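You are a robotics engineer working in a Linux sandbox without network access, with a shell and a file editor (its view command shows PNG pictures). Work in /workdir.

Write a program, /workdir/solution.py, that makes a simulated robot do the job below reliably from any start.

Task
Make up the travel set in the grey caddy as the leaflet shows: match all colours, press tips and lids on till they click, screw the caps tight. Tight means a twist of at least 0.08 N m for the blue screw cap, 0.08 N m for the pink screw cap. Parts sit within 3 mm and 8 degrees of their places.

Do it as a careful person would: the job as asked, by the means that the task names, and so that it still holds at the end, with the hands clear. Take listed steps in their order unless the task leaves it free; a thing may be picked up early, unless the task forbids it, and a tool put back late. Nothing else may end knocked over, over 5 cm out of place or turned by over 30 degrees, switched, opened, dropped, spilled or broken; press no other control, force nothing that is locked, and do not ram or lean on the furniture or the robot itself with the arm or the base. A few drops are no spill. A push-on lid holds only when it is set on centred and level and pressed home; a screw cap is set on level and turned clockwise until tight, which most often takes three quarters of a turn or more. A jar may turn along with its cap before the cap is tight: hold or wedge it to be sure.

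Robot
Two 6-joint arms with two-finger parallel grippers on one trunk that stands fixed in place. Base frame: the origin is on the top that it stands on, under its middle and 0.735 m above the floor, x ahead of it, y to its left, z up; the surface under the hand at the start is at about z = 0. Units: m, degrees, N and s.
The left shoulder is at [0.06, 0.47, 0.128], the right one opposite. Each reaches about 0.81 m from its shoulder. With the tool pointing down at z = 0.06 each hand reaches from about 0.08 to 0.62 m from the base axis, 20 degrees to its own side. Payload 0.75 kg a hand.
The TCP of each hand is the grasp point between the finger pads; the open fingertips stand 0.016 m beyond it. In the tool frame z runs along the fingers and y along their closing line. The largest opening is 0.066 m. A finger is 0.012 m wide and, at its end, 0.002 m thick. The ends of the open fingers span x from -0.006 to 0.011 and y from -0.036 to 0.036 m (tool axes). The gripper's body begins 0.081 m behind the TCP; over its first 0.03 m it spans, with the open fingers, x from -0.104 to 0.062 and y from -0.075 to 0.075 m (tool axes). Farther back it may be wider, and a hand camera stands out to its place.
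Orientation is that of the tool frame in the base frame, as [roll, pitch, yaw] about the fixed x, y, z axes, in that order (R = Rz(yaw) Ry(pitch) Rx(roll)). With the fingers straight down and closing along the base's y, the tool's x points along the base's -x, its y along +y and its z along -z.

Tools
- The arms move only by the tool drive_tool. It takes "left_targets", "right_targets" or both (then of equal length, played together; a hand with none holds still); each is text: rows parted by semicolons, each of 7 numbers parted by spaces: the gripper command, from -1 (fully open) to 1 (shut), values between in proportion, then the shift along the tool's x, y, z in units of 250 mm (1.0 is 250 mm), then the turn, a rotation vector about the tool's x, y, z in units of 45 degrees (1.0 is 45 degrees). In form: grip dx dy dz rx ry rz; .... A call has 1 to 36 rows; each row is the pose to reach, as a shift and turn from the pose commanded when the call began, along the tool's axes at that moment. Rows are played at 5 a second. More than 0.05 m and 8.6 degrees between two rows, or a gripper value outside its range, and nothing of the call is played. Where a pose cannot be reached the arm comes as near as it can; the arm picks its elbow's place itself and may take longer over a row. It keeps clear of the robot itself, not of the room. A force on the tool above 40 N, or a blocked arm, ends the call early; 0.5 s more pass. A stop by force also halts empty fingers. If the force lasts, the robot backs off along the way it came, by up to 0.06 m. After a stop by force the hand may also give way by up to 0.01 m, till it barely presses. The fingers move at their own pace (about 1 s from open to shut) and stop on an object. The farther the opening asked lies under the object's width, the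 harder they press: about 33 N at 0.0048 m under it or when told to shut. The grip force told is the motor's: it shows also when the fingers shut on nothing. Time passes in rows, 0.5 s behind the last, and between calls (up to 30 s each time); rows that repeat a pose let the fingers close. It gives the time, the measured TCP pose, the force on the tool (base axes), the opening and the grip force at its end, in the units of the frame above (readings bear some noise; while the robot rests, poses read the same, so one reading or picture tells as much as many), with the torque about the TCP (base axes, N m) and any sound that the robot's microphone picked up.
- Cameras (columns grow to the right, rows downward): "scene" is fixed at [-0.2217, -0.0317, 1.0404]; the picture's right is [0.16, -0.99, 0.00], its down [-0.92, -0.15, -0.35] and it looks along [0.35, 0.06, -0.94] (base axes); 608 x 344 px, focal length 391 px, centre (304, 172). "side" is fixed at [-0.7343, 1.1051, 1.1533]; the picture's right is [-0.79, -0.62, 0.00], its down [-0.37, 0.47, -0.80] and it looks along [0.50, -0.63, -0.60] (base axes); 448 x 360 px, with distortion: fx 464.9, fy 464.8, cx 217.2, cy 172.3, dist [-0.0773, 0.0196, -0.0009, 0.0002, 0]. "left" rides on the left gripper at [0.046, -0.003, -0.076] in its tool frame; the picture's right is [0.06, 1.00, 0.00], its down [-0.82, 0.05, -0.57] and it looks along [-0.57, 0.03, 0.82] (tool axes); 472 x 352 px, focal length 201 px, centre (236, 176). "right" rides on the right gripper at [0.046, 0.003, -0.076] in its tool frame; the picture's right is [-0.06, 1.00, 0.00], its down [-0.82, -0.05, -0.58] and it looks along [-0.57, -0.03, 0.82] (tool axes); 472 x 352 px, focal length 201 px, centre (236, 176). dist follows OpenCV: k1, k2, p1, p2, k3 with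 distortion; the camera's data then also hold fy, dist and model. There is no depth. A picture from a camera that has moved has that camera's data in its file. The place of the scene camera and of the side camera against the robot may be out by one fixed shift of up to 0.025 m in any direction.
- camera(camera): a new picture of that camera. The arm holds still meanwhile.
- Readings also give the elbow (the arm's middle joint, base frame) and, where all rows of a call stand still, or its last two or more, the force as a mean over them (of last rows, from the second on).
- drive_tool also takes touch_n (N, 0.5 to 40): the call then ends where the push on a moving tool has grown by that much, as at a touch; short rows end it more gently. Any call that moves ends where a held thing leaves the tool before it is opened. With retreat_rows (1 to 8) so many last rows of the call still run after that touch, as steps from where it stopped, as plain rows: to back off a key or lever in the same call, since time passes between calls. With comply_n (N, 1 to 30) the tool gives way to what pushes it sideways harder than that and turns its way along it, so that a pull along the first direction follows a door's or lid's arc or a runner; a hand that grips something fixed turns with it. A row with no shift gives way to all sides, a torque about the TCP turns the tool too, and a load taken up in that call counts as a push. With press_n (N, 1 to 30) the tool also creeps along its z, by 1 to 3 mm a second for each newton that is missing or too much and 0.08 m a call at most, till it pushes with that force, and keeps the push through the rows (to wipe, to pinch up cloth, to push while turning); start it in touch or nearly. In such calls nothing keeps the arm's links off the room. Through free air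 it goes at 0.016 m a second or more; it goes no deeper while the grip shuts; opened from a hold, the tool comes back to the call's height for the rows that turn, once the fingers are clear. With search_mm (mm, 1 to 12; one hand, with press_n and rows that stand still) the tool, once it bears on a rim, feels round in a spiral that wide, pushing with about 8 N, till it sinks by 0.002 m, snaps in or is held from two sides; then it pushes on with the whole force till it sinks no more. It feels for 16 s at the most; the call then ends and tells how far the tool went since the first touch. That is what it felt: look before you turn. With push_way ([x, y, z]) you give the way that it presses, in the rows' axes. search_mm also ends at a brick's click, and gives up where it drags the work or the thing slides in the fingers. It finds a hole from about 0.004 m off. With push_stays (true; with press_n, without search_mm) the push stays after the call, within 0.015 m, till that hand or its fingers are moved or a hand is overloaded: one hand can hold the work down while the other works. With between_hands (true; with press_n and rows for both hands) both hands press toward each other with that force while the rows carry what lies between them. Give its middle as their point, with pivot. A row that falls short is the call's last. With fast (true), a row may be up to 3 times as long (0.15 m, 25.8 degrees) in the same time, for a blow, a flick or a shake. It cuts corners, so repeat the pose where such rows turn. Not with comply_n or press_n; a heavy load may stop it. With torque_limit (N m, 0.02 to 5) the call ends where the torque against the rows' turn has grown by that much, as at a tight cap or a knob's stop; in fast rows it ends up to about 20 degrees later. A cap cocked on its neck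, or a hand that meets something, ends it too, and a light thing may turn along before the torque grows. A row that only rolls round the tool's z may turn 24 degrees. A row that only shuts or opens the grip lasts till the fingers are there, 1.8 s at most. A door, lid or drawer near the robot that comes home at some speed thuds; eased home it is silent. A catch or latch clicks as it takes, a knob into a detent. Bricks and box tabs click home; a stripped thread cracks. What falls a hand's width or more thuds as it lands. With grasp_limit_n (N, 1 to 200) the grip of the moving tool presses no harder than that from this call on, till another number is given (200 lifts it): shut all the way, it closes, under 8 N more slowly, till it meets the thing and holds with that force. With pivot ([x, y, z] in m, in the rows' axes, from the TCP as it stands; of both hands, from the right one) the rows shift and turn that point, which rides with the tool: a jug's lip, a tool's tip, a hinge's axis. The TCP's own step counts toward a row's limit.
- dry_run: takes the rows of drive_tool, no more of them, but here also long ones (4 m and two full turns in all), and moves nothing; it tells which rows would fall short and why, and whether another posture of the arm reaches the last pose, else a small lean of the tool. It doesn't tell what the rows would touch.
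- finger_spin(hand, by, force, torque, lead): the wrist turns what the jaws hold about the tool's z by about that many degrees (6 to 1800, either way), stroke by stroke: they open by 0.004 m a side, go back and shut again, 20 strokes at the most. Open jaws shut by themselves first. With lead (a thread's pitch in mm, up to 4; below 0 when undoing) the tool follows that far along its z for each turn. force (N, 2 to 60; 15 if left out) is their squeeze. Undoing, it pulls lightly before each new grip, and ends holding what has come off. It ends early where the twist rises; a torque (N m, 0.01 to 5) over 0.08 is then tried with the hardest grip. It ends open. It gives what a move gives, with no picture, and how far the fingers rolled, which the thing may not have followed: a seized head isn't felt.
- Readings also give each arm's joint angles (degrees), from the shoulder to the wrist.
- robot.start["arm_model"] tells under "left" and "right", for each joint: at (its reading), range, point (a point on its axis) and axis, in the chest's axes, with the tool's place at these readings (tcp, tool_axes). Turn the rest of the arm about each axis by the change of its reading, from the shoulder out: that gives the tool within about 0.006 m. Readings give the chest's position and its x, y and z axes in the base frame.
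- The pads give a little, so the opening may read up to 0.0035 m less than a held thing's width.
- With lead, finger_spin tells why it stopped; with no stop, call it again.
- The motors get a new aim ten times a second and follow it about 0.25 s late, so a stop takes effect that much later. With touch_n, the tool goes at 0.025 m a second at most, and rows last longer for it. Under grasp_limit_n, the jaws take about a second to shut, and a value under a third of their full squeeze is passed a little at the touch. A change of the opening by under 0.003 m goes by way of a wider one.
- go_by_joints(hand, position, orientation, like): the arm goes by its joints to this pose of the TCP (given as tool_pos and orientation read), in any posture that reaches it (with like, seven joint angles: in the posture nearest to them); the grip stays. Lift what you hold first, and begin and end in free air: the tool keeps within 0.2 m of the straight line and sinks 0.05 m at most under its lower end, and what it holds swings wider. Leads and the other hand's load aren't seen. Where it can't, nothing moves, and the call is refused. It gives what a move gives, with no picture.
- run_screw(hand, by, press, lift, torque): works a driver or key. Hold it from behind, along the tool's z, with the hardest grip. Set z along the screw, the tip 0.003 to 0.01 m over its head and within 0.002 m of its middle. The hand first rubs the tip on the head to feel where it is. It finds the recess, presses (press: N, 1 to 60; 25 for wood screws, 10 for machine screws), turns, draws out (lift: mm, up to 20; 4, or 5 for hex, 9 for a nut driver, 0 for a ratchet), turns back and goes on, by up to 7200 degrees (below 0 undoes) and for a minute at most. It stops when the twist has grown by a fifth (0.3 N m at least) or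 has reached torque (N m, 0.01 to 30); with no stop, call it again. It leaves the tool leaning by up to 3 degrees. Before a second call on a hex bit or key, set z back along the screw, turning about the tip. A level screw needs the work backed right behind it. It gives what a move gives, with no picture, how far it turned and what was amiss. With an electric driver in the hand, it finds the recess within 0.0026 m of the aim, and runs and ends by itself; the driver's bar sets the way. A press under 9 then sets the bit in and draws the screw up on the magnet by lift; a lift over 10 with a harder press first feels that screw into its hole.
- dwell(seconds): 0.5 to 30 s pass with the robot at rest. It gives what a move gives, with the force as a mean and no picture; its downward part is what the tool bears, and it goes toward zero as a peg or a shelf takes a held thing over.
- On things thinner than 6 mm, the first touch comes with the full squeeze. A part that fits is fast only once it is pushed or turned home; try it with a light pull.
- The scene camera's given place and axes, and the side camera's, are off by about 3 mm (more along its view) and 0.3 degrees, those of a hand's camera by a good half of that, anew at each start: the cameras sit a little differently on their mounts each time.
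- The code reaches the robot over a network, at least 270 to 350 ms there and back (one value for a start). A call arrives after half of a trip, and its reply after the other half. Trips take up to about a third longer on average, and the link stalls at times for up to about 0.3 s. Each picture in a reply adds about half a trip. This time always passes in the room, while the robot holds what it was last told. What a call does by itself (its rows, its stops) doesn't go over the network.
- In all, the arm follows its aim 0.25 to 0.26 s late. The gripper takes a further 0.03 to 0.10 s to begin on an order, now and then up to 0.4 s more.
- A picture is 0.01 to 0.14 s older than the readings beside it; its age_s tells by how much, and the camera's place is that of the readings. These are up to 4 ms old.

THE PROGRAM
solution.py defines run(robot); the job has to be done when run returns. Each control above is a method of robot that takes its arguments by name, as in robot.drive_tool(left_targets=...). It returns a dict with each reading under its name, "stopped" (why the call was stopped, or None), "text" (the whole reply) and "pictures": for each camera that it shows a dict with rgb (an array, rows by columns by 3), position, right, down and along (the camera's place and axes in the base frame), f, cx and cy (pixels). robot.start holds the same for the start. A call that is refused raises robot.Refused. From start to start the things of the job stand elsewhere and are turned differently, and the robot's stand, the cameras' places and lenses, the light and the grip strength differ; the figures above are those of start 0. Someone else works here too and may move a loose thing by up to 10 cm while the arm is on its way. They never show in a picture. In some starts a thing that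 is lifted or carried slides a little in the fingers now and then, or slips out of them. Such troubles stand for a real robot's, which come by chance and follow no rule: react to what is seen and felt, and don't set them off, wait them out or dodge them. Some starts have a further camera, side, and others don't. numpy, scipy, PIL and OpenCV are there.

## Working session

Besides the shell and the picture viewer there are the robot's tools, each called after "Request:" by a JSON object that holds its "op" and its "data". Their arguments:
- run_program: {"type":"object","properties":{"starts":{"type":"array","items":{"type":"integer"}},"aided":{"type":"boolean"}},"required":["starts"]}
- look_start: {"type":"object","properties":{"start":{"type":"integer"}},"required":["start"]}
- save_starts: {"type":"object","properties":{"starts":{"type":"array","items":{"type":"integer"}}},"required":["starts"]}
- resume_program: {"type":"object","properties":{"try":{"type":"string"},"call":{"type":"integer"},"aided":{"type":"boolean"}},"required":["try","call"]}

Start 0 reads:
t: 0.0
left_tool_pos: [0.3312, 0.3722, 0.3293]
left_orientation: [179.7, -0.9, -179.9]
left_ft_force: [-0.8, 0.0, 0.1]
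left_torque: [0.01, -0.02, -0.01]
left_grip_width: 0.066
left_finger_force: 0.1
left_joint angles: [19.8, -9.9, 0.0, 81.4, 0.1, 109.5, 19.9]
left_elbow: [0.0669, 0.4679, 0.434]
right_tool_pos: [0.2869, 0.0069, 0.2157]
right_orientation: [-178.9, -0.6, -179.5]
right_ft_force: [0.3, -0.5, -0.2]
right_torque: [0.01, 0.0, -0.01]
right_grip_width: 0.066
right_finger_force: 0.2
right_joint angles: [64.5, 47.7, 0.0, 16.7, 0.1, 116.9, 64.0]
right_elbow: [0.1729, -0.2331, 0.2859]
chest position: [0.0001, 0.0002, 0.128]
chest axes: [[1.0, 0.0, 0.0], [0.0, 1.0, 0.0], [0.0, 0.0, 1.0]]
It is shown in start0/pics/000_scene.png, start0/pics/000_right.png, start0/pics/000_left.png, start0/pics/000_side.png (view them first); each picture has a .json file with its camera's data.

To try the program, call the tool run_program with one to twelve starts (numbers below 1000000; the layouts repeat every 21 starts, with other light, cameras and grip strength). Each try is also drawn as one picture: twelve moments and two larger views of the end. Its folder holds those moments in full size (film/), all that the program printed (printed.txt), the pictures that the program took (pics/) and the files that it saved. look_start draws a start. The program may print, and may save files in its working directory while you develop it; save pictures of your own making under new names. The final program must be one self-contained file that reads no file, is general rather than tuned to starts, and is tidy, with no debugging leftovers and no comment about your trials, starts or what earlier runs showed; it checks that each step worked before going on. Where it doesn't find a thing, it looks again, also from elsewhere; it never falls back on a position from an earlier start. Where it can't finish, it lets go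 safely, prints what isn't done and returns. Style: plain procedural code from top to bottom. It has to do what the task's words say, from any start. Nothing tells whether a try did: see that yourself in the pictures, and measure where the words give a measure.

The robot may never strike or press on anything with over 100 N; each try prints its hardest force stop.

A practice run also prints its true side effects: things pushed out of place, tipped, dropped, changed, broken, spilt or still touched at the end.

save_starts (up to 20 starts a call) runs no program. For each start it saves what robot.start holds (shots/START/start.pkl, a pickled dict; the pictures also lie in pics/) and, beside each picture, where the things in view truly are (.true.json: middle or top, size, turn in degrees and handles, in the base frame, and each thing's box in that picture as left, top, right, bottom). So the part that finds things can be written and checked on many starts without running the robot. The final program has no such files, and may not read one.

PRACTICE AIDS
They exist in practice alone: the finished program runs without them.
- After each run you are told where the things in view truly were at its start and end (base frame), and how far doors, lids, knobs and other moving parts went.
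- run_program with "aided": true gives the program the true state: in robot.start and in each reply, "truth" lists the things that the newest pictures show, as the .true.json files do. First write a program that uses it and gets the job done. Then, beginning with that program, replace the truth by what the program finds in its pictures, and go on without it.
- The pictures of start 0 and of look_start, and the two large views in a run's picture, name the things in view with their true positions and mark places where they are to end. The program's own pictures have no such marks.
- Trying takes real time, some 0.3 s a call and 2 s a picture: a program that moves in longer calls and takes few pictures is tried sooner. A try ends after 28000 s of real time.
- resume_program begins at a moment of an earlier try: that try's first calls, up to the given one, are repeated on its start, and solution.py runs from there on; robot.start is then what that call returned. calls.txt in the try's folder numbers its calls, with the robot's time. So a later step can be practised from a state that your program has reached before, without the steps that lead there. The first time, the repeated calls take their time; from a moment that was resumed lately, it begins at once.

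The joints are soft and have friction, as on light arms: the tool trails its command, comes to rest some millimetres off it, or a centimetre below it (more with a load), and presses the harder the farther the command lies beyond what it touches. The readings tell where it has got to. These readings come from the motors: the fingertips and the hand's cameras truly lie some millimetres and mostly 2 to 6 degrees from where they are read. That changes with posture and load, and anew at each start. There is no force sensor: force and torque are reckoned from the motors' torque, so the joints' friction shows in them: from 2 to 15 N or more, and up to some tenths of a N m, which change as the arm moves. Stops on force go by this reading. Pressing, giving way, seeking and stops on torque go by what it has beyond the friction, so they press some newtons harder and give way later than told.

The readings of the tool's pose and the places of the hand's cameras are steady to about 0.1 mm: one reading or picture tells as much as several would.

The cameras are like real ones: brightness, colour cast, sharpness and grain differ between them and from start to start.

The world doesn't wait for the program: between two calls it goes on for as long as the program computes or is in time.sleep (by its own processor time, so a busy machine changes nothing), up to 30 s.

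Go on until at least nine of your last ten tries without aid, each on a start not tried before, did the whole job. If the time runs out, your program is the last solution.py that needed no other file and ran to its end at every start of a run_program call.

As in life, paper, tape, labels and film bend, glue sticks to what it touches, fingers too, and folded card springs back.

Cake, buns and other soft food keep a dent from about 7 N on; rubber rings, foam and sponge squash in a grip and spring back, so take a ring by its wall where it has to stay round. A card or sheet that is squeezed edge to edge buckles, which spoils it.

```bash
cd /workdir; ls -laR . | head -50; cat start0/pics/*.json; nproc; free -g; python3 -V
```

```text
.:
total 16
drwxr-xr-x  4 agent agent 4096 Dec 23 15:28 .
drwxr-xr-x 22 root  root  4096 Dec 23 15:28 ..
drwxr-xr-x  2 agent agent 4096 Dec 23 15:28 pics
drwxr-xr-x  3 agent agent 4096 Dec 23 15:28 start0

./pics:
total 8
drwxr-xr-x 2 agent agent 4096 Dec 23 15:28 .
drwxr-xr-x 4 agent agent 4096 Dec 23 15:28 ..

./start0:
total 12
drwxr-xr-x 3 agent agent 4096 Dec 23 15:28 .
drwxr-xr-x 4 agent agent 4096 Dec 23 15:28 ..
drwxr-xr-x 2 agent agent 4096 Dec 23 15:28 pics

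./start0/pics:
total 1032
drwxr-xr-x 2 agent agent   4096 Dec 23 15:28 .
drwxr-xr-x 3 agent agent   4096 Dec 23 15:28 ..
-rw-r--r-- 1 agent agent    195 Jan  1  1970 000_left.json
-rw-r--r-- 1 agent agent 213325 Jan  1  1970 000_left.png
-rw-r--r-- 1 agent agent    198 Jan  1  1970 000_right.json
-rw-r--r-- 1 agent agent 222205 Jan  1  1970 000_right.png
-rw-r--r-- 1 agent agent    199 Jan  1  1970 000_scene.json
-rw-r--r-- 1 agent agent 335077 Jan  1  1970 000_scene.png
-rw-r--r-- 1 agent agent    279 Jan  1  1970 000_side.json
-rw-r--r-- 1 agent agent 251145 Jan  1  1970 000_side.png
{"position": [0.2874, 0.3685, 0.4048], "right": [-0.06, 0.9982, 0.0067], "down": [0.8256, 0.0458, 0.5623], "along": [0.561, 0.0393, -0.8269], "f": 201.3, "cx": 236.0, "cy": 176.0, "age_s": 0.028}{"position": [0.2414, 0.0103, 0.2921], "right": [0.052, 0.9985, -0.0195], "down": [0.8225, -0.0318, 0.5678], "along": [0.5662, -0.0456, -0.823], "f": 201.3, "cx": 236.0, "cy": 176.0, "age_s": 0.016}{"position": [-0.2217, -0.0317, 1.0404], "right": [0.158, -0.9874, 0.0], "down": [-0.9237, -0.1478, -0.3535], "along": [0.3491, 0.0559, -0.9354], "f": 391.3, "cx": 304.0, "cy": 172.0, "age_s": 0.086}{"position": [-0.7343, 1.1051, 1.1533], "right": [-0.7859, -0.6184, 0.0], "down": [-0.3689, 0.4688, -0.8026], "along": [0.4963, -0.6307, -0.5965], "f": 464.9, "cx": 217.2, "cy": 172.3, "fy": 464.8, "dist": [-0.0773, 0.0196, -0.0009, 0.0002, 0], "model": "radial", "age_s": 0.083}2
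               total        used        free      shared  buff/cache   available
Mem:               3           0           3           0           0           3
Swap:              0           0           0
Python 3.13.15
```

View /workdir/start0/pics/000_scene.png

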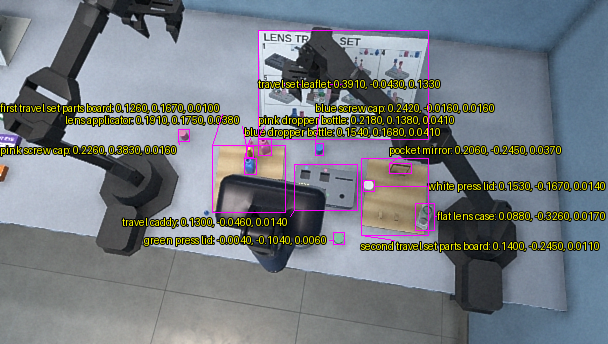

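View /workdir/start0/pics/000_right.png

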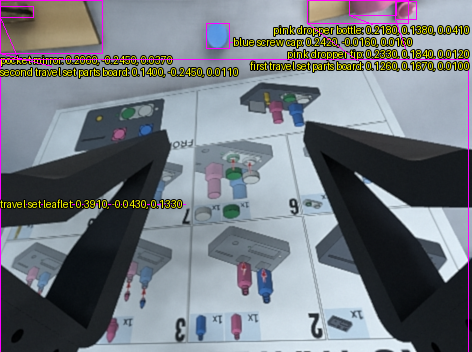

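View /workdir/start0/pics/000_left.png

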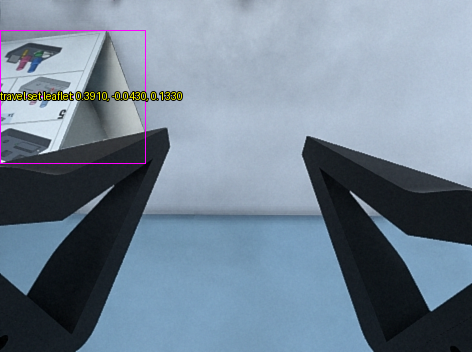

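View /workdir/start0/pics/000_side.png

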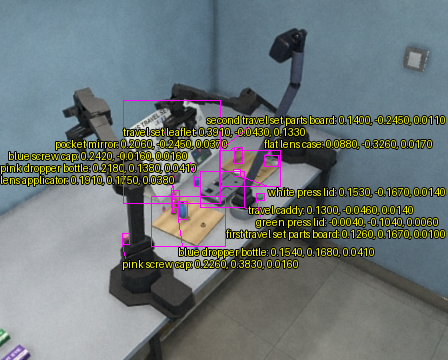

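Request:
{"op": "save_starts", "data": {"starts": [0,1,2,3,4,5,6,7,8,9,10,11,12,13,14,15,16,17,18,19]}}

```text
shots/0: start.pkl, pics/000_scene.true.json, pics/000_right.true.json, pics/000_left.true.json, pics/000_side.true.json
shots/1: start.pkl, pics/000_scene.true.json, pics/000_right.true.json, pics/000_left.true.json, pics/000_side.true.json
shots/2: start.pkl, pics/000_scene.true.json, pics/000_right.true.json, pics/000_left.true.json, pics/000_side.true.json
shots/3: start.pkl, pics/000_scene.true.json, pics/000_right.true.json, pics/000_left.true.json, pics/000_side.true.json
shots/4: start.pkl, pics/000_scene.true.json, pics/000_right.true.json, pics/000_left.true.json, pics/000_side.true.json
shots/5: start.pkl, pics/000_scene.true.json, pics/000_right.true.json, pics/000_left.true.json, pics/000_side.true.json
shots/6: start.pkl, pics/000_scene.true.json, pics/000_right.true.json, pics/000_left.true.json, pics/000_side.true.json
shots/7: start.pkl, pics/000_scene.true.json, pics/000_right.true.json, pics/000_left.true.json, pics/000_side.true.json
shots/8: start.pkl, pics/000_scene.true.json, pics/000_right.true.json, pics/000_left.true.json, pics/000_side.true.json
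shots/9: start.pkl, pics/000_scene.true.json, pics/000_right.true.json, pics/000_left.true.json, pics/000_side.true.json
shots/10: start.pkl, pics/000_scene.true.json, pics/000_right.true.json, pics/000_left.true.json, pics/000_side.true.json
shots/11: start.pkl, pics/000_scene.true.json, pics/000_right.true.json, pics/000_left.true.json, pics/000_side.true.json
shots/12: start.pkl, pics/000_scene.true.json, pics/000_right.true.json, pics/000_left.true.json, pics/000_side.true.json
shots/13: start.pkl, pics/000_scene.true.json, pics/000_right.true.json, pics/000_left.true.json, pics/000_side.true.json
shots/14: start.pkl, pics/000_scene.true.json, pics/000_right.true.json, pics/000_left.true.json, pics/000_side.true.json
shots/15: start.pkl, pics/000_scene.true.json, pics/000_right.true.json, pics/000_left.true.json, pics/000_side.true.json
shots/16: start.pkl, pics/000_scene.true.json, pics/000_right.true.json, pics/000_left.true.json, pics/000_side.true.json
shots/17: start.pkl, pics/000_scene.true.json, pics/000_right.true.json, pics/000_left.true.json, pics/000_side.true.json
shots/18: start.pkl, pics/000_scene.true.json, pics/000_right.true.json, pics/000_left.true.json, pics/000_side.true.json
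shots/19: start.pkl, pics/000_scene.true.json, pics/000_right.true.json, pics/000_left.true.json, pics/000_side.true.json
```

```bash
cd /workdir; ls -R shots/0; python3 -c "
import pickle
d=pickle.load(open('shots/0/start.pkl','rb'))
for k,v in d.items():
    if k=='pictures':
        for c,p in v.items(): print(c,{a:(b if a!='rgb' else b.shape) for a,b in p.items()})
    else: print(k,':',v)
"; for f in shots/0/pics/*.true.json; do echo $f; cat $f; echo; done; pip list 2>/dev/null
```

```text
shots/0:
pics
start.pkl

shots/0/pics:
000_left.json
000_left.png
000_left.true.json
000_right.json
000_right.png
000_right.true.json
000_scene.json
000_scene.png
000_scene.true.json
000_side.json
000_side.png
000_side.true.json
stopped : None
text : t: 0.0
left_tool_pos: [0.3312, 0.3722, 0.3293]
left_orientation: [179.7, -0.9, -179.9]
left_ft_force: [-0.8, 0.0, 0.1]
left_torque: [0.01, -0.02, -0.01]
left_grip_width: 0.066
left_finger_force: 0.1
left_joint angles: [19.8, -9.9, 0.0, 81.4, 0.1, 109.5, 19.9]
left_elbow: [0.0669, 0.4679, 0.434]
right_tool_pos: [0.2869, 0.0069, 0.2157]
right_orientation: [-178.9, -0.6, -179.5]
right_ft_force: [0.3, -0.5, -0.2]
right_torque: [0.01, 0.0, -0.01]
right_grip_width: 0.066
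right_finger_force: 0.2
right_joint angles: [64.5, 47.7, 0.0, 16.7, 0.1, 116.9, 64.0]
right_elbow: [0.1729, -0.2331, 0.2859]
chest position: [0.0001, 0.0002, 0.128]
chest axes: [[1.0, 0.0, 0.0], [0.0, 1.0, 0.0], [0.0, 0.0, 1.0]]
t : 0.0
left_tool_pos : [0.3312, 0.3722, 0.3293]
left_orientation : [179.7, -0.9, -179.9]
left_ft_force : [-0.8, 0.0, 0.1]
left_torque : [0.01, -0.02, -0.01]
left_grip_width : 0.066
left_finger_force : 0.1
left_joint angles : [19.8, -9.9, 0.0, 81.4, 0.1, 109.5, 19.9]
left_elbow : [0.0669, 0.4679, 0.434]
right_tool_pos : [0.2869, 0.0069, 0.2157]
right_orientation : [-178.9, -0.6, -179.5]
right_ft_force : [0.3, -0.5, -0.2]
right_torque : [0.01, 0.0, -0.01]
right_grip_width : 0.066
right_finger_force : 0.2
right_joint angles : [64.5, 47.7, 0.0, 16.7, 0.1, 116.9, 64.0]
right_elbow : [0.1729, -0.2331, 0.2859]
chest position : [0.0001, 0.0002, 0.128]
chest axes : [[1.0, 0.0, 0.0], [0.0, 1.0, 0.0], [0.0, 0.0, 1.0]]
scene {'position': array([-0.2217, -0.0317,  1.0404]), 'right': array([ 0.158 , -0.9874,  0.    ]), 'down': array([-0.9237, -0.1478, -0.3535]), 'along': array([ 0.3491,  0.0559, -0.9354]), 'f': 391.3, 'cx': 304.0, 'cy': 172.0, 'age_s': 0.086, 'rgb': (344, 608, 3)}
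right {'position': array([0.2414, 0.0103, 0.2921]), 'right': array([ 0.052 ,  0.9985, -0.0195]), 'down': array([ 0.8225, -0.0318,  0.5678]), 'along': array([ 0.5662, -0.0456, -0.823 ]), 'f': 201.3, 'cx': 236.0, 'cy': 176.0, 'age_s': 0.016, 'rgb': (352, 472, 3)}
left {'position': array([0.2874, 0.3685, 0.4048]), 'right': array([-0.06  ,  0.9982,  0.0067]), 'down': array([0.8256, 0.0458, 0.5623]), 'along': array([ 0.561 ,  0.0393, -0.8269]), 'f': 201.3, 'cx': 236.0, 'cy': 176.0, 'age_s': 0.028, 'rgb': (352, 472, 3)}
side {'position': array([-0.7343,  1.1051,  1.1533]), 'right': array([-0.7859, -0.6184,  0.    ]), 'down': array([-0.3689,  0.4688, -0.8026]), 'along': array([ 0.4963, -0.6307, -0.5965]), 'f': 464.9, 'cx': 217.2, 'cy': 172.3, 'fy': 464.8, 'dist': array([-0.0773,  0.0196, -0.0009,  0.0002,  0.    ]), 'model': 'radial', 'age_s': 0.083, 'rgb': (360, 448, 3)}
arm_model : {'left': {'at': [19.81, -9.87, 0.0, 81.37, 0.05, 109.51, 19.86], 'range': [[-175.0, 175.0], [-104.0, 70.0], [0.0, 0.0], [2.0, 178.0], [-175.0, 175.0], [-105.0, 126.0], [-175.0, 175.0]], 'point': [[0.06, 0.47, -0.048], [0.06, 0.47, 0.0], [0.06, 0.47, 0.0], [0.0668, 0.4675, 0.3058], [0.2453, 0.4033, 0.3693], [0.3345, 0.3711, 0.401], [0.3327, 0.3717, 0.2963]], 'axis': [[0.0, 0.0, -1.0], [0.3389, 0.9408, 0.0], [0.0, 0.0, 0.0], [0.3389, 0.9408, 0.0], [-0.8922, 0.3214, -0.3173], [0.3392, 0.9407, -0.0009], [0.0169, -0.0052, 0.9998]], 'slides': [False, False, False, False, False, False, False], 'tcp': [0.3312, 0.3722, 0.2013], 'tool_axes': [[-0.9999, -0.0013, 0.0161], [-0.0012, 1.0, 0.0052], [-0.0161, 0.0052, -0.9999]]}, 'right': {'at': [64.53, 47.73, 0.0, 16.68, 0.08, 116.85, 64.03], 'range': [[-175.0, 175.0], [-104.0, 70.0], [0.0, 0.0], [2.0, 178.0], [-175.0, 175.0], [-105.0, 126.0], [-175.0, 175.0]], 'point':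 [[0.06, -0.47, -0.048], [0.06, -0.47, 0.0], [0.06, -0.47, 0.0], [0.1727, -0.2334, 0.1577], [0.2503, -0.0705, 0.2441], [0.2891, 0.0109, 0.2873], [0.2879, 0.0088, 0.1826]], 'axis': [[0.0, 0.0, 1.0], [-0.9028, 0.43, 0.0], [0.0, 0.0, 0.0], [-0.9028, 0.43, 0.0], [0.3879, 0.8143, 0.4318], [-0.9031, 0.4295, 0.0013], [-0.0107, -0.0195, -0.9998]], 'slides': [False, False, False, False, False, False, False], 'tcp': [0.287, 0.007, 0.0876], 'tool_axes': [[-0.9999, -0.0085, 0.01], [-0.0087, 0.9998, -0.0194], [-0.0099, -0.0195, -0.9998]]}}
shots/0/pics/000_left.true.json
{"time_s": 0.0, "things": [{"name": "travel caddy", "centre": [0.13, -0.046, 0.014], "size": [0.17, 0.104, 0.028], "yaw": -90.0, "tilt": 0, "foot_top_z": [0.0, 0.028]}, {"name": "blue dropper bottle", "centre": [0.154, 0.168, 0.041], "size": [0.026, 0.026, 0.066], "yaw": -92.0, "tilt": 0, "foot_top_z": [0.008, 0.074]}, {"name": "pink dropper bottle", "centre": [0.218, 0.138, 0.041], "size": [0.026, 0.026, 0.066], "yaw": -52.0, "tilt": 0, "foot_top_z": [0.008, 0.074]}, {"name": "flat lens case", "centre": [0.088, -0.326, 0.017], "size": [0.07, 0.032, 0.017], "yaw": -17.0, "tilt": 0, "foot_top_z": [0.008, 0.025]}, {"name": "pocket mirror", "centre": [0.206, -0.245, 0.037], "size": [0.048, 0.004, 0.058], "yaw": -90.0, "tilt": 0, "foot_top_z": [0.008, 0.066]}, {"name": "lens applicator", "centre": [0.191, 0.175, 0.038], "size": [0.012, 0.012, 0.06], "yaw": -83.0, "tilt": 0, "foot_top_z": [0.008, 0.068]}, {"name": "blue screw cap", "centre": [0.242, -0.016, 0.016], "size": [0.023, 0.023, 0.031], "yaw": 165.0, "tilt": 0, "foot_top_z": [0.0, 0.031]}, {"name": "pink dropper tip", "centre": [0.233, 0.184, 0.012], "size": [0.015, 0.015, 0.024], "yaw": 163.0, "tilt": 0, "foot_top_z": [0.0, 0.024]}, {"name": "pink screw cap", "centre":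 [0.226, 0.383, 0.016], "size": [0.023, 0.023, 0.031], "yaw": 120.0, "tilt": 0, "foot_top_z": [0.0, 0.031]}, {"name": "white press lid", "centre": [0.153, -0.167, 0.014], "size": [0.029, 0.029, 0.012], "yaw": -132.0, "tilt": 0, "foot_top_z": [0.008, 0.02]}, {"name": "green press lid", "centre": [-0.004, -0.104, 0.006], "size": [0.029, 0.029, 0.012], "yaw": 149.0, "tilt": 0, "foot_top_z": [0.0, 0.012]}, {"name": "travel set leaflet", "centre": [0.391, -0.043, 0.133], "size": [0.42, 0.193, 0.265], "yaw": -85.0, "tilt": 0, "foot_top_z": [0.0, 0.265], "box": [0, 30, 145, 163]}, {"name": "first travel set parts board", "centre": [0.126, 0.167, 0.01], "size": [0.19, 0.2, 0.02], "yaw": -83.0, "tilt": 0, "foot_top_z": [0.0, 0.02]}, {"name": "second travel set parts board", "centre": [0.14, -0.245, 0.011], "size": [0.17, 0.2, 0.022], "yaw": -90.0, "tilt": 0, "foot_top_z": [0.0, 0.022]}]}
shots/0/pics/000_right.true.json
{"time_s": 0.0, "things": [{"name": "travel caddy", "centre": [0.13, -0.046, 0.014], "size": [0.17, 0.104, 0.028], "yaw": -90.0, "tilt": 0, "foot_top_z": [0.0, 0.028]}, {"name": "blue dropper bottle", "centre": [0.154, 0.168, 0.041], "size": [0.026, 0.026, 0.066], "yaw": -92.0, "tilt": 0, "foot_top_z": [0.008, 0.074]}, {"name": "pink dropper bottle", "centre": [0.218, 0.138, 0.041], "size": [0.026, 0.026, 0.066], "yaw": -52.0, "tilt": 0, "foot_top_z": [0.008, 0.074], "box": [349, 0, 396, 15]}, {"name": "flat lens case", "centre": [0.088, -0.326, 0.017], "size": [0.07, 0.032, 0.017], "yaw": -17.0, "tilt": 0, "foot_top_z": [0.008, 0.025]}, {"name": "pocket mirror", "centre": [0.206, -0.245, 0.037], "size": [0.048, 0.004, 0.058], "yaw": -90.0, "tilt": 0, "foot_top_z": [0.008, 0.066], "box": [0, 6, 33, 17]}, {"name": "lens applicator", "centre": [0.191, 0.175, 0.038],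 "size": [0.012, 0.012, 0.06], "yaw": -83.0, "tilt": 0, "foot_top_z": [0.008, 0.068]}, {"name": "blue screw cap", "centre": [0.242, -0.016, 0.016], "size": [0.023, 0.023, 0.031], "yaw": 165.0, "tilt": 0, "foot_top_z": [0.0, 0.031], "box": [206, 23, 229, 48]}, {"name": "pink dropper tip", "centre": [0.233, 0.184, 0.012], "size": [0.015, 0.015, 0.024], "yaw": 163.0, "tilt": 0, "foot_top_z": [0.0, 0.024], "box": [395, 1, 416, 19]}, {"name": "pink screw cap", "centre": [0.226, 0.383, 0.016], "size": [0.023, 0.023, 0.031], "yaw": 120.0, "tilt": 0, "foot_top_z": [0.0, 0.031]}, {"name": "white press lid", "centre": [0.153, -0.167, 0.014], "size": [0.029, 0.029, 0.012], "yaw": -132.0, "tilt": 0, "foot_top_z": [0.008, 0.02]}, {"name": "green press lid", "centre": [-0.004, -0.104, 0.006], "size": [0.029, 0.029, 0.012], "yaw": 149.0, "tilt": 0, "foot_top_z": [0.0, 0.012]}, {"name": "travel set leaflet", "centre": [0.391, -0.043, 0.133], "size": [0.42, 0.193, 0.265], "yaw": -85.0, "tilt": 0, "foot_top_z": [0.0, 0.265], "box": [0, 59, 468, 352]}, {"name": "first travel set parts board", "centre": [0.126, 0.167, 0.01], "size": [0.19, 0.2, 0.02], "yaw": -83.0, "tilt": 0, "foot_top_z": [0.0, 0.02], "box": [307, 0, 408, 23]}, {"name": "second travel set parts board", "centre": [0.14, -0.245, 0.011], "size": [0.17, 0.2, 0.022], "yaw": -90.0, "tilt": 0, "foot_top_z": [0.0, 0.022], "box": [0, 0, 102, 53]}]}
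shots/0/pics/000_scene.true.json
{"time_s": 0.0, "things": [{"name": "travel caddy", "centre": [0.13, -0.046, 0.014], "size": [0.17, 0.104, 0.028], "yaw": -90.0, "tilt": 0, "foot_top_z": [0.0, 0.028], "box": [294, 164, 357, 210]}, {"name": "blue dropper bottle", "centre": [0.154, 0.168, 0.041], "size": [0.026, 0.026, 0.066], "yaw": -92.0, "tilt": 0, "foot_top_z": [0.008, 0.074], "box": [244, 158, 256, 174]}, {"name": "pink dropper bottle", "centre": [0.218, 0.138, 0.041], "size": [0.026, 0.026, 0.066], "yaw": -52.0, "tilt": 0, "foot_top_z": [0.008, 0.074], "box": [258, 138, 271, 155]}, {"name": "flat lens case", "centre": [0.088, -0.326, 0.017], "size": [0.07, 0.032, 0.017], "yaw": -17.0, "tilt": 0, "foot_top_z": [0.008, 0.025], "box": [415, 203, 434, 230]}, {"name": "pocket mirror", "centre": [0.206, -0.245, 0.037], "size": [0.048, 0.004, 0.058], "yaw": -90.0, "tilt": 0, "foot_top_z": [0.008, 0.066], "box": [389, 163, 411, 173]}, {"name": "lens applicator", "centre": [0.191, 0.175, 0.038], "size": [0.012, 0.012, 0.06], "yaw": -83.0, "tilt": 0, "foot_top_z": [0.008, 0.068], "box": [246, 146, 253, 157]}, {"name": "blue screw cap", "centre": [0.242, -0.016, 0.016], "size": [0.023, 0.023, 0.031], "yaw": 165.0, "tilt": 0, "foot_top_z": [0.0, 0.031], "box": [315, 143, 323, 155]}, {"name": "pink dropper tip", "centre": [0.233, 0.184, 0.012], "size": [0.015, 0.015, 0.024], "yaw": 163.0, "tilt": 0, "foot_top_z": [0.0, 0.024]}, {"name": "pink screw cap", "centre": [0.226, 0.383, 0.016], "size": [0.023, 0.023, 0.031], "yaw": 120.0, "tilt": 0, "foot_top_z": [0.0, 0.031], "box": [178, 129, 189, 141]}, {"name": "white press lid", "centre": [0.153, -0.167, 0.014], "size": [0.029, 0.029, 0.012], "yaw": -132.0, "tilt": 0, "foot_top_z": [0.008, 0.02], "box": [363, 180, 374, 191]}, {"name":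 "green press lid", "centre": [-0.004, -0.104, 0.006], "size": [0.029, 0.029, 0.012], "yaw": 149.0, "tilt": 0, "foot_top_z": [0.0, 0.012], "box": [333, 232, 344, 244]}, {"name": "travel set leaflet", "centre": [0.391, -0.043, 0.133], "size": [0.42, 0.193, 0.265], "yaw": -85.0, "tilt": 0, "foot_top_z": [0.0, 0.265], "box": [258, 30, 428, 139]}, {"name": "first travel set parts board", "centre": [0.126, 0.167, 0.01], "size": [0.19, 0.2, 0.02], "yaw": -83.0, "tilt": 0, "foot_top_z": [0.0, 0.02], "box": [212, 145, 285, 212]}, {"name": "second travel set parts board", "centre": [0.14, -0.245, 0.011], "size": [0.17, 0.2, 0.022], "yaw": -90.0, "tilt": 0, "foot_top_z": [0.0, 0.022], "box": [361, 158, 428, 235]}]}
shots/0/pics/000_side.true.json
{"time_s": 0.0, "things": [{"name": "travel caddy", "centre": [0.13, -0.046, 0.014], "size": [0.17, 0.104, 0.028], "yaw": -90.0, "tilt": 0, "foot_top_z": [0.0, 0.028], "box": [200, 171, 244, 207]}, {"name": "blue dropper bottle", "centre": [0.154, 0.168, 0.041], "size": [0.026, 0.026, 0.066], "yaw": -92.0, "tilt": 0, "foot_top_z": [0.008, 0.074], "box": [178, 201, 187, 219]}, {"name": "pink dropper bottle", "centre": [0.218, 0.138, 0.041], "size": [0.026, 0.026, 0.066], "yaw": -52.0, "tilt": 0, "foot_top_z": [0.008, 0.074], "box": [171, 190, 179, 207]}, {"name": "flat lens case", "centre": [0.088, -0.326, 0.017], "size": [0.07, 0.032, 0.017], "yaw": -17.0, "tilt": 0, "foot_top_z": [0.008, 0.025], "box": [264, 155, 278, 166]}, {"name": "pocket mirror", "centre": [0.206, -0.245, 0.037], "size": [0.048, 0.004, 0.058], "yaw": -90.0, "tilt": 0, "foot_top_z": [0.008, 0.066], "box": [234, 147, 242, 163]}, {"name": "lens applicator", "centre": [0.191, 0.175, 0.038], "size": [0.012, 0.012, 0.06], "yaw": -83.0, "tilt": 0, "foot_top_z": [0.008, 0.068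], "box": [172, 199, 175, 212]}, {"name": "blue screw cap", "centre": [0.242, -0.016, 0.016], "size": [0.023, 0.023, 0.031], "yaw": 165.0, "tilt": 0, "foot_top_z": [0.0, 0.031], "box": [194, 177, 200, 186]}, {"name": "pink dropper tip", "centre": [0.233, 0.184, 0.012], "size": [0.015, 0.015, 0.024], "yaw": 163.0, "tilt": 0, "foot_top_z": [0.0, 0.024]}, {"name": "pink screw cap", "centre": [0.226, 0.383, 0.016], "size": [0.023, 0.023, 0.031], "yaw": 120.0, "tilt": 0, "foot_top_z": [0.0, 0.031], "box": [122, 233, 129, 244]}, {"name": "white press lid", "centre": [0.153, -0.167, 0.014], "size": [0.029, 0.029, 0.012], "yaw": -132.0, "tilt": 0, "foot_top_z": [0.008, 0.02], "box": [233, 169, 240, 176]}, {"name": "green press lid", "centre": [-0.004, -0.104, 0.006], "size": [0.029, 0.029, 0.012], "yaw": 149.0, "tilt": 0, "foot_top_z": [0.0, 0.012], "box": [256, 193, 264, 200]}, {"name": "travel set leaflet", "centre": [0.391, -0.043, 0.133], "size": [0.42, 0.193, 0.265], "yaw": -85.0, "tilt": 0, "foot_top_z": [0.0, 0.265], "box": [123, 100, 220, 203]}, {"name": "first travel set parts board", "centre": [0.126, 0.167, 0.01], "size": [0.19, 0.2, 0.02], "yaw": -83.0, "tilt": 0, "foot_top_z": [0.0, 0.02], "box": [151, 196, 225, 246]}, {"name": "second travel set parts board", "centre": [0.14, -0.245, 0.011], "size": [0.17, 0.2, 0.022], "yaw": -90.0, "tilt": 0, "foot_top_z": [0.0, 0.022], "box": [219, 150, 280, 186]}]}
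```

```bash
cd /workdir; mkdir -p v; python3 -c "
import numpy,scipy,cv2,PIL;print(numpy.__version__,scipy.__version__,cv2.__version__,PIL.__version__)"; python3 -m pip list 2>/dev/null; which gcc g++ cc
python3 -c "
import json,glob
for s in range(20):
    d=json.load(open(f'shots/{s}/pics/000_scene.true.json'))
    c=json.load(open(f'shots/{s}/pics/000_scene.json'))
    print('---',s,c['position'],c['f'])
    for t in d['things']: print('  %-32s'%t['name'],t['centre'],t['size'],t['yaw'],t['tilt'],t['foot_top_z'], 'V' if 'box' in t else '-', {k:v for k,v in t.items() if k not in ('name','centre','size','yaw','tilt','foot_top_z','box')} or '')
" > v/all.txt; head -130 v/all.txt
python3 -c "
from PIL import Image
im=Image.open('shots/0/pics/000_scene.png');im.resize((im.width*3,im.height*3),Image.LANCZOS).save('v/a.png')
im=Image.open('shots/0/pics/000_right.png').rotate(180);im.resize((im.width*3,im.height*3),Image.LANCZOS).save('v/b.png')
"
```

```text
2.3.5 1.16.1 4.12.0 12.3.0
--- 0 [-0.2217, -0.0317, 1.0404] 391.3
  travel caddy                     [0.13, -0.046, 0.014] [0.17, 0.104, 0.028] -90.0 0 [0.0, 0.028] V 
  blue dropper bottle              [0.154, 0.168, 0.041] [0.026, 0.026, 0.066] -92.0 0 [0.008, 0.074] V 
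  pink dropper bottle              [0.218, 0.138, 0.041] [0.026, 0.026, 0.066] -52.0 0 [0.008, 0.074] V 
  flat lens case                   [0.088, -0.326, 0.017] [0.07, 0.032, 0.017] -17.0 0 [0.008, 0.025] V 
  pocket mirror                    [0.206, -0.245, 0.037] [0.048, 0.004, 0.058] -90.0 0 [0.008, 0.066] V 
  lens applicator                  [0.191, 0.175, 0.038] [0.012, 0.012, 0.06] -83.0 0 [0.008, 0.068] V 
  blue screw cap                   [0.242, -0.016, 0.016] [0.023, 0.023, 0.031] 165.0 0 [0.0, 0.031] V 
  pink dropper tip                 [0.233, 0.184, 0.012] [0.015, 0.015, 0.024] 163.0 0 [0.0, 0.024] - 
  pink screw cap                   [0.226, 0.383, 0.016] [0.023, 0.023, 0.031] 120.0 0 [0.0, 0.031] V 
  white press lid                  [0.153, -0.167, 0.014] [0.029, 0.029, 0.012] -132.0 0 [0.008, 0.02] V 
  green press lid                  [-0.004, -0.104, 0.006] [0.029, 0.029, 0.012] 149.0 0 [0.0, 0.012] V 
  travel set leaflet               [0.391, -0.043, 0.133] [0.42, 0.193, 0.265] -85.0 0 [0.0, 0.265] V 
  first travel set parts board     [0.126, 0.167, 0.01] [0.19, 0.2, 0.02] -83.0 0 [0.0, 0.02] V 
  second travel set parts board    [0.14, -0.245, 0.011] [0.17, 0.2, 0.022] -90.0 0 [0.0, 0.022] V 
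--- 1 [-0.1138, 0.0984, 0.9841] 442.6
  travel caddy                     [0.14, -0.04, 0.014] [0.17, 0.104, 0.028] -90.0 0 [0.0, 0.028] V 
  blue dropper bottle              [0.23, 0.122, 0.041] [0.026, 0.026, 0.066] 160.0 0 [0.008, 0.074] V 
  pink dropper bottle              [-0.036, 0.183, 0.033] [0.026, 0.026, 0.066] -28.0 0 [0.0, 0.066] V 
  flat lens case                   [0.023, -0.208, 0.012] [0.07, 0.032, 0.017] -138.0 16 [0.0, 0.025] V 
  pocket mirror                    [0.214, -0.271, 0.037] [0.048, 0.004, 0.058] -79.0 0 [0.008, 0.066] V 
  lens applicator                  [0.205, 0.175, 0.038] [0.012, 0.012, 0.06] -90.0 0 [0.008, 0.068] V 
  blue dropper tip                 [0.168, 0.222, 0.02] [0.015, 0.015, 0.024] -150.0 0 [0.008, 0.032] V 
  blue screw cap                   [0.173, 0.102, 0.024] [0.023, 0.023, 0.031] 53.0 0 [0.008, 0.039] V 
  pink dropper tip                 [0.05, 0.331, 0.012] [0.015, 0.015, 0.024] 135.0 0 [0.0, 0.024] V 
  pink screw cap                   [0.211, 0.254, 0.024] [0.023, 0.023, 0.031] -35.0 0 [0.008, 0.039] V 
  white press lid                  [-0.004, -0.35, 0.006] [0.029, 0.029, 0.012] 178.0 0 [0.0, 0.012] V 
  green press lid                  [0.237, 0.002, 0.006] [0.029, 0.029, 0.012] 152.0 0 [0.0, 0.012] V 
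  travel set leaflet               [0.382, -0.03, 0.133] [0.42, 0.193, 0.265] -91.0 0 [0.0, 0.265] V 
  first travel set parts board     [0.14, 0.175, 0.01] [0.19, 0.2, 0.02] -90.0 0 [0.0, 0.02] V 
  second travel set parts board    [0.149, -0.284, 0.011] [0.17, 0.2, 0.022] -79.0 0 [0.0, 0.022] V 
--- 2 [-0.143, -0.217, 0.963] 472.6
  travel caddy                     [0.137, -0.044, 0.014] [0.17, 0.104, 0.028] -84.0 0 [0.0, 0.028] V 
  blue dropper bottle              [0.137, 0.098, 0.041] [0.026, 0.026, 0.066] 47.0 0 [0.008, 0.074] V 
  pink dropper bottle              [0.043, 0.226, 0.041] [0.026, 0.026, 0.066] 75.0 0 [0.008, 0.074] V 
  flat lens case                   [0.256, -0.341, 0.009] [0.07, 0.032, 0.017] -110.0 0 [0.0, 0.017] V 
  pocket mirror                    [0.206, -0.245, 0.037] [0.048, 0.004, 0.058] -90.0 0 [0.008, 0.066] V 
  lens applicator                  [0.205, 0.175, 0.038] [0.012, 0.012, 0.06] -90.0 0 [0.008, 0.068] V 
  blue dropper tip                 [0.23, -0.038, 0.012] [0.015, 0.015, 0.024] -80.0 0 [0.0, 0.024] V 
  blue screw cap                   [0.223, 0.237, 0.024] [0.023, 0.023, 0.031] 46.0 0 [0.008, 0.039] V 
  pink dropper tip                 [0.231, -0.083, 0.012] [0.015, 0.015, 0.024] -170.0 0 [0.0, 0.024] V 
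  pink screw cap                   [0.118, 0.209, 0.024] [0.023, 0.023, 0.031] 149.0 0 [0.008, 0.039] V 
  white press lid                  [-0.011, -0.106, 0.006] [0.029, 0.029, 0.012] -77.0 0 [0.0, 0.012] V 
  green press lid                  [-0.031, -0.173, 0.006] [0.029, 0.029, 0.012] 129.0 0 [0.0, 0.012] V 
  travel set leaflet               [0.359, -0.035, 0.133] [0.42, 0.193, 0.265] -90.0 0 [0.0, 0.265] V 
  first travel set parts board     [0.14, 0.175, 0.01] [0.19, 0.2, 0.02] -90.0 0 [0.0, 0.02] V 
  second travel set parts board    [0.14, -0.245, 0.011] [0.17, 0.2, 0.022] -90.0 0 [0.0, 0.022] V 
--- 3 [-0.0793, 0.2481, 1.4257] 472.6
  travel caddy                     [0.188, -0.048, 0.014] [0.17, 0.104, 0.028] 102.0 0 [0.0, 0.028] V 
  blue dropper bottle              [0.309, 0.238, 0.033] [0.026, 0.026, 0.066] -150.0 0 [0.0, 0.066] V 
  pink dropper bottle              [0.205, 0.135, 0.041] [0.026, 0.026, 0.066] -153.0 0 [0.008, 0.074] V 
  flat lens case                   [0.015, -0.224, 0.013] [0.07, 0.032, 0.017] 31.0 8 [0.0, 0.027] V 
  pocket mirror                    [0.206, -0.245, 0.037] [0.048, 0.004, 0.058] -90.0 0 [0.008, 0.066] V 
  lens applicator                  [0.205, 0.175, 0.038] [0.012, 0.012, 0.06] -90.0 0 [0.008, 0.068] - 
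  blue dropper tip                 [0.168, 0.286, 0.012] [0.015, 0.015, 0.024] 87.0 0 [0.0, 0.024] - 
  blue screw cap                   [0.086, 0.336, 0.016] [0.023, 0.023, 0.031] 75.0 0 [0.0, 0.031] V 
  pink dropper tip                 [0.218, 0.296, 0.012] [0.015, 0.015, 0.024] -39.0 0 [0.0, 0.024] - 
  pink screw cap                   [0.061, 0.242, 0.024] [0.023, 0.023, 0.031] 101.0 0 [0.008, 0.039] V 
  white press lid                  [0.378, -0.32, 0.006] [0.029, 0.029, 0.012] 58.0 0 [0.0, 0.012] V 
  green press lid                  [0.112, -0.189, 0.014] [0.029, 0.029, 0.012] 116.0 0 [0.008, 0.02] V 
  travel set leaflet               [0.37, -0.04, 0.133] [0.42, 0.193, 0.265] -90.0 0 [0.0, 0.265] V 
  first travel set parts board     [0.14, 0.175, 0.01] [0.19, 0.2, 0.02] -90.0 0 [0.0, 0.02] V 
  second travel set parts board    [0.14, -0.245, 0.011] [0.17, 0.2, 0.022] -90.0 0 [0.0, 0.022] V 
--- 4 [-0.3284, -0.1162, 1.3135] 472.6
  travel caddy                     [0.123, -0.036, 0.014] [0.17, 0.104, 0.028] -98.0 0 [0.0, 0.028] V 
  blue dropper bottle              [0.243, 0.325, 0.013] [0.026, 0.026, 0.066] -85.0 90 [0.0, 0.026] V 
  pink dropper bottle              [0.175, 0.115, 0.041] [0.026, 0.026, 0.066] -7.0 0 [0.008, 0.074] V 
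  flat lens case                   [0.241, -0.191, 0.017] [0.07, 0.032, 0.017] 82.0 0 [0.008, 0.025] V 
  pocket mirror                    [0.212, -0.267, 0.037] [0.048, 0.004, 0.058] -91.0 0 [0.008, 0.066] V 
  lens applicator                  [0.205, 0.175, 0.038] [0.012, 0.012, 0.06] -90.0 0 [0.008, 0.068] V 
  blue dropper tip                 [0.022, 0.258, 0.012] [0.015, 0.015, 0.024] -127.0 0 [0.0, 0.024] - 
  blue screw cap                   [0.165, 0.366, 0.016] [0.023, 0.023, 0.031] 27.0 0 [0.0, 0.031] V 
  pink dropper tip                 [0.02, -0.127, 0.012] [0.015, 0.015, 0.024] 38.0 0 [0.0, 0.024] - 
  pink screw cap                   [0.153, 0.202, 0.024] [0.023, 0.023, 0.031] 31.0 0 [0.008, 0.039] - 
  white press lid                  [0.077, -0.2, 0.014] [0.029, 0.029, 0.012] 109.0 0 [0.008, 0.02] V 
  green press lid                  [0.066, -0.328, 0.014] [0.029, 0.029, 0.012] 149.0 0 [0.008, 0.02] V 
  travel set leaflet               [0.387, -0.044, 0.133] [0.42, 0.193, 0.265] -88.0 0 [0.0, 0.265] V 
  first travel set parts board     [0.14, 0.175, 0.01] [0.19, 0.2, 0.02] -90.0 0 [0.0, 0.02] V 
  second travel set parts board    [0.146, -0.266, 0.011] [0.17, 0.2, 0.022] -91.0 0 [0.0, 0.022] V 
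--- 5 [0.04, 0.0728, 1.0026] 333.8
  travel caddy                     [0.15, -0.051, 0.014] [0.17, 0.104, 0.028] -90.0 0 [0.0, 0.028] V 
  blue dropper bottle              [-0.055, 0.095, 0.033] [0.026, 0.026, 0.066] 166.0 0 [0.0, 0.066] V 
  pink dropper bottle              [0.094, 0.333, 0.033] [0.026, 0.026, 0.066] -19.0 0 [0.0, 0.066] V 
  flat lens case                   [0.165, -0.343, 0.015] [0.07, 0.032, 0.017] -28.0 13 [0.0, 0.03] V 
  pocket mirror                    [0.215, -0.249, 0.037] [0.048, 0.004, 0.058] -89.0 0 [0.008, 0.066] V 
  lens applicator                  [0.205, 0.175, 0.038] [0.012, 0.012, 0.06] -90.0 0 [0.008, 0.068] V 
  blue dropper tip                 [0.235, 0.042, 0.006] [0.015, 0.015, 0.024] 9.0 104 [-0.006, 0.019] - 
  blue screw cap                   [0.184, 0.056, 0.011] [0.023, 0.023, 0.031] -179.0 91 [-0.003, 0.025] V 
  pink dropper tip                 [0.239, 0.145, 0.02] [0.015, 0.015, 0.024] -19.0 0 [0.008, 0.032] - 
  pink screw cap                   [0.22, 0.238, 0.024] [0.023, 0.023, 0.031] -142.0 0 [0.008, 0.039] V 
  white press lid                  [0.246, -0.025, 0.006] [0.029, 0.029, 0.012] 162.0 0 [0.0, 0.012] V 
  green press lid                  [-0.052, -0.241, 0.006] [0.029, 0.029, 0.012] -61.0 0 [0.0, 0.012] V 
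  travel set leaflet               [0.391, -0.017, 0.133] [0.42, 0.193, 0.265] -93.0 0 [0.0, 0.265] V 
  first travel set parts board     [0.14, 0.175, 0.01] [0.19, 0.2, 0.02] -90.0 0 [0.0, 0.02] V 
  second travel set parts board    [0.149, -0.249, 0.011] [0.17, 0.2, 0.022] -89.0 0 [0.0, 0.022] V 
--- 6 [-0.0511, 0.0099, 1.0968] 461.5
  travel caddy                     [0.14, 0.06, 0.014] [0.17, 0.104, 0.028] -90.0 0 [0.0, 0.028] V 
  blue dropper bottle              [0.048, 0.239, 0.021] [0.026, 0.026, 0.066] 0.0 90 [0.008, 0.034] V 
  pink dropper bottle              [-0.028, 0.335, 0.013] [0.026, 0.026, 0.066] 180.0 90 [0.0, 0.026] V 
  flat lens case                   [0.128, -0.303, 0.013] [0.07, 0.032, 0.017] 43.0 7 [0.0, 0.026] V 
  pocket mirror                    [0.206, -0.197, 0.037] [0.048, 0.004, 0.058] -97.0 0 [0.008, 0.066] V 
  lens applicator                  [0.187, 0.287, 0.038] [0.012, 0.012, 0.06] -99.0 0 [0.008, 0.068] V 
  blue dropper tip                 [0.17, 0.169, 0.012] [0.015, 0.015, 0.024] -5.0 0 [0.0, 0.024] - 
  blue screw cap                   [0.221, 0.36, 0.024] [0.023, 0.023, 0.031] 179.0 0 [0.008, 0.039] V 
  pink dropper tip                 [0.287, 0.303, 0.012] [0.015, 0.015, 0.024] -147.0 0 [0.0, 0.024] V 
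  pink screw cap                   [0.1, 0.339, 0.024] [0.023, 0.023, 0.031] -133.0 0 [0.008, 0.039] V 
  white press lid                  [0.141, -0.105, 0.014] [0.029, 0.029, 0.012] 31.0 0 [0.008, 0.02] V 
  green press lid                  [0.147, -0.162, 0.014] [0.029, 0.029, 0.012] 144.0 0 [0.008, 0.02] V 
  first travel set parts board     [0.123, 0.298, 0.01] [0.19, 0.2, 0.02] -99.0 0 [0.0, 0.02] V 
  travel set leaflet               [0.377, 0.057, 0.133] [0.42, 0.193, 0.265] -91.0 0 [0.0, 0.265] V 
  second travel set parts board    [0.14, -0.189, 0.011] [0.17, 0.2, 0.022] -97.0 0 [0.0, 0.022] V 
--- 7 [-0.2701, -0.2221, 1.2756] 472.6
  travel caddy                     [0.132, -0.044, 0.014] [0.17, 0.104, 0.028] -94.0 0 [0.0, 0.028] V 
  blue dropper bottle              [-0.036, 0.159, 0.033] [0.026, 0.026, 0.066] -34.0 0 [0.0, 0.066] V 
  pink dropper bottle              [0.225, 0.366, 0.033] [0.026, 0.026, 0.066] 15.0 0 [0.0, 0.066] V 
  flat lens case                   [0.037, -0.222, 0.016] [0.07, 0.032, 0.017] -30.0 12 [0.0, 0.032] V 
  pocket mirror                    [0.206, -0.245, 0.037] [0.048, 0.004, 0.058] -90.0 0 [0.008, 0.066] V 
  lens applicator                  [0.205, 0.175, 0.038] [0.012, 0.012, 0.06] -90.0 0 [0.008, 0.068] V 
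  blue screw cap                   [0.155, 0.346, 0.016] [0.023, 0.023, 0.031] 39.0 0 [0.0, 0.031] V 
  pink dropper tip                 [0.248, -0.007, 0.012] [0.015, 0.015, 0.024] -105.0 0 [0.0, 0.024] - 
  pink screw cap                   [0.273, 0.244, 0.011] [0.023, 0.023, 0.031] 90.0 90 [-0.003, 0.025] V 
  white press lid                  [0.235, -0.062, 0.006] [0.029, 0.029, 0.012] -81.0 0 [0.0, 0.012] V 
  green press lid                  [-0.004, -0.113, 0.006] [0.029, 0.029, 0.012] 142.0 0 [0.0, 0.012] V 
  travel set leaflet               [0.39, 0.005, 0.133] [0.42, 0.193, 0.265] -92.0 0 [0.0, 0.265] V 
  first travel set parts board     [0.14, 0.175, 0.01] [0.19, 0.2, 0.02] -90.0 0 [0.0, 0.02] V 
  second travel set parts board    [0.14, -0.245, 0.011] [0.17, 0.2, 0.022] -90.0 0 [0.0, 0.022] V 
--- 8 [-0.3121, 0.0051, 1.3185] 472.6
  travel caddy                     [0.165, -0.034, 0.014] [0.17, 0.104, 0.028] 78.0 0 [0.0, 0.028] V 
  blue dropper bottle              [0.042, 0.161, 0.041] [0.026, 0.026, 0.066] -6.0 0 [0.008, 0.074] V 
  pink dropper bottle              [0.094, 0.196, 0.041] [0.026, 0.026, 0.066] -93.0 0 [0.008, 0.074] V which: no gcc in (/usr/local/sbin:/usr/local/bin:/usr/sbin:/usr/bin:/sbin:/bin)
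which: no g++ in (/usr/local/sbin:/usr/local/bin:/usr/sbin:/usr/bin:/sbin:/bin)
which: no cc in (/usr/local/sbin:/usr/local/bin:/usr/sbin:/usr/bin:/sbin:/bin)
```

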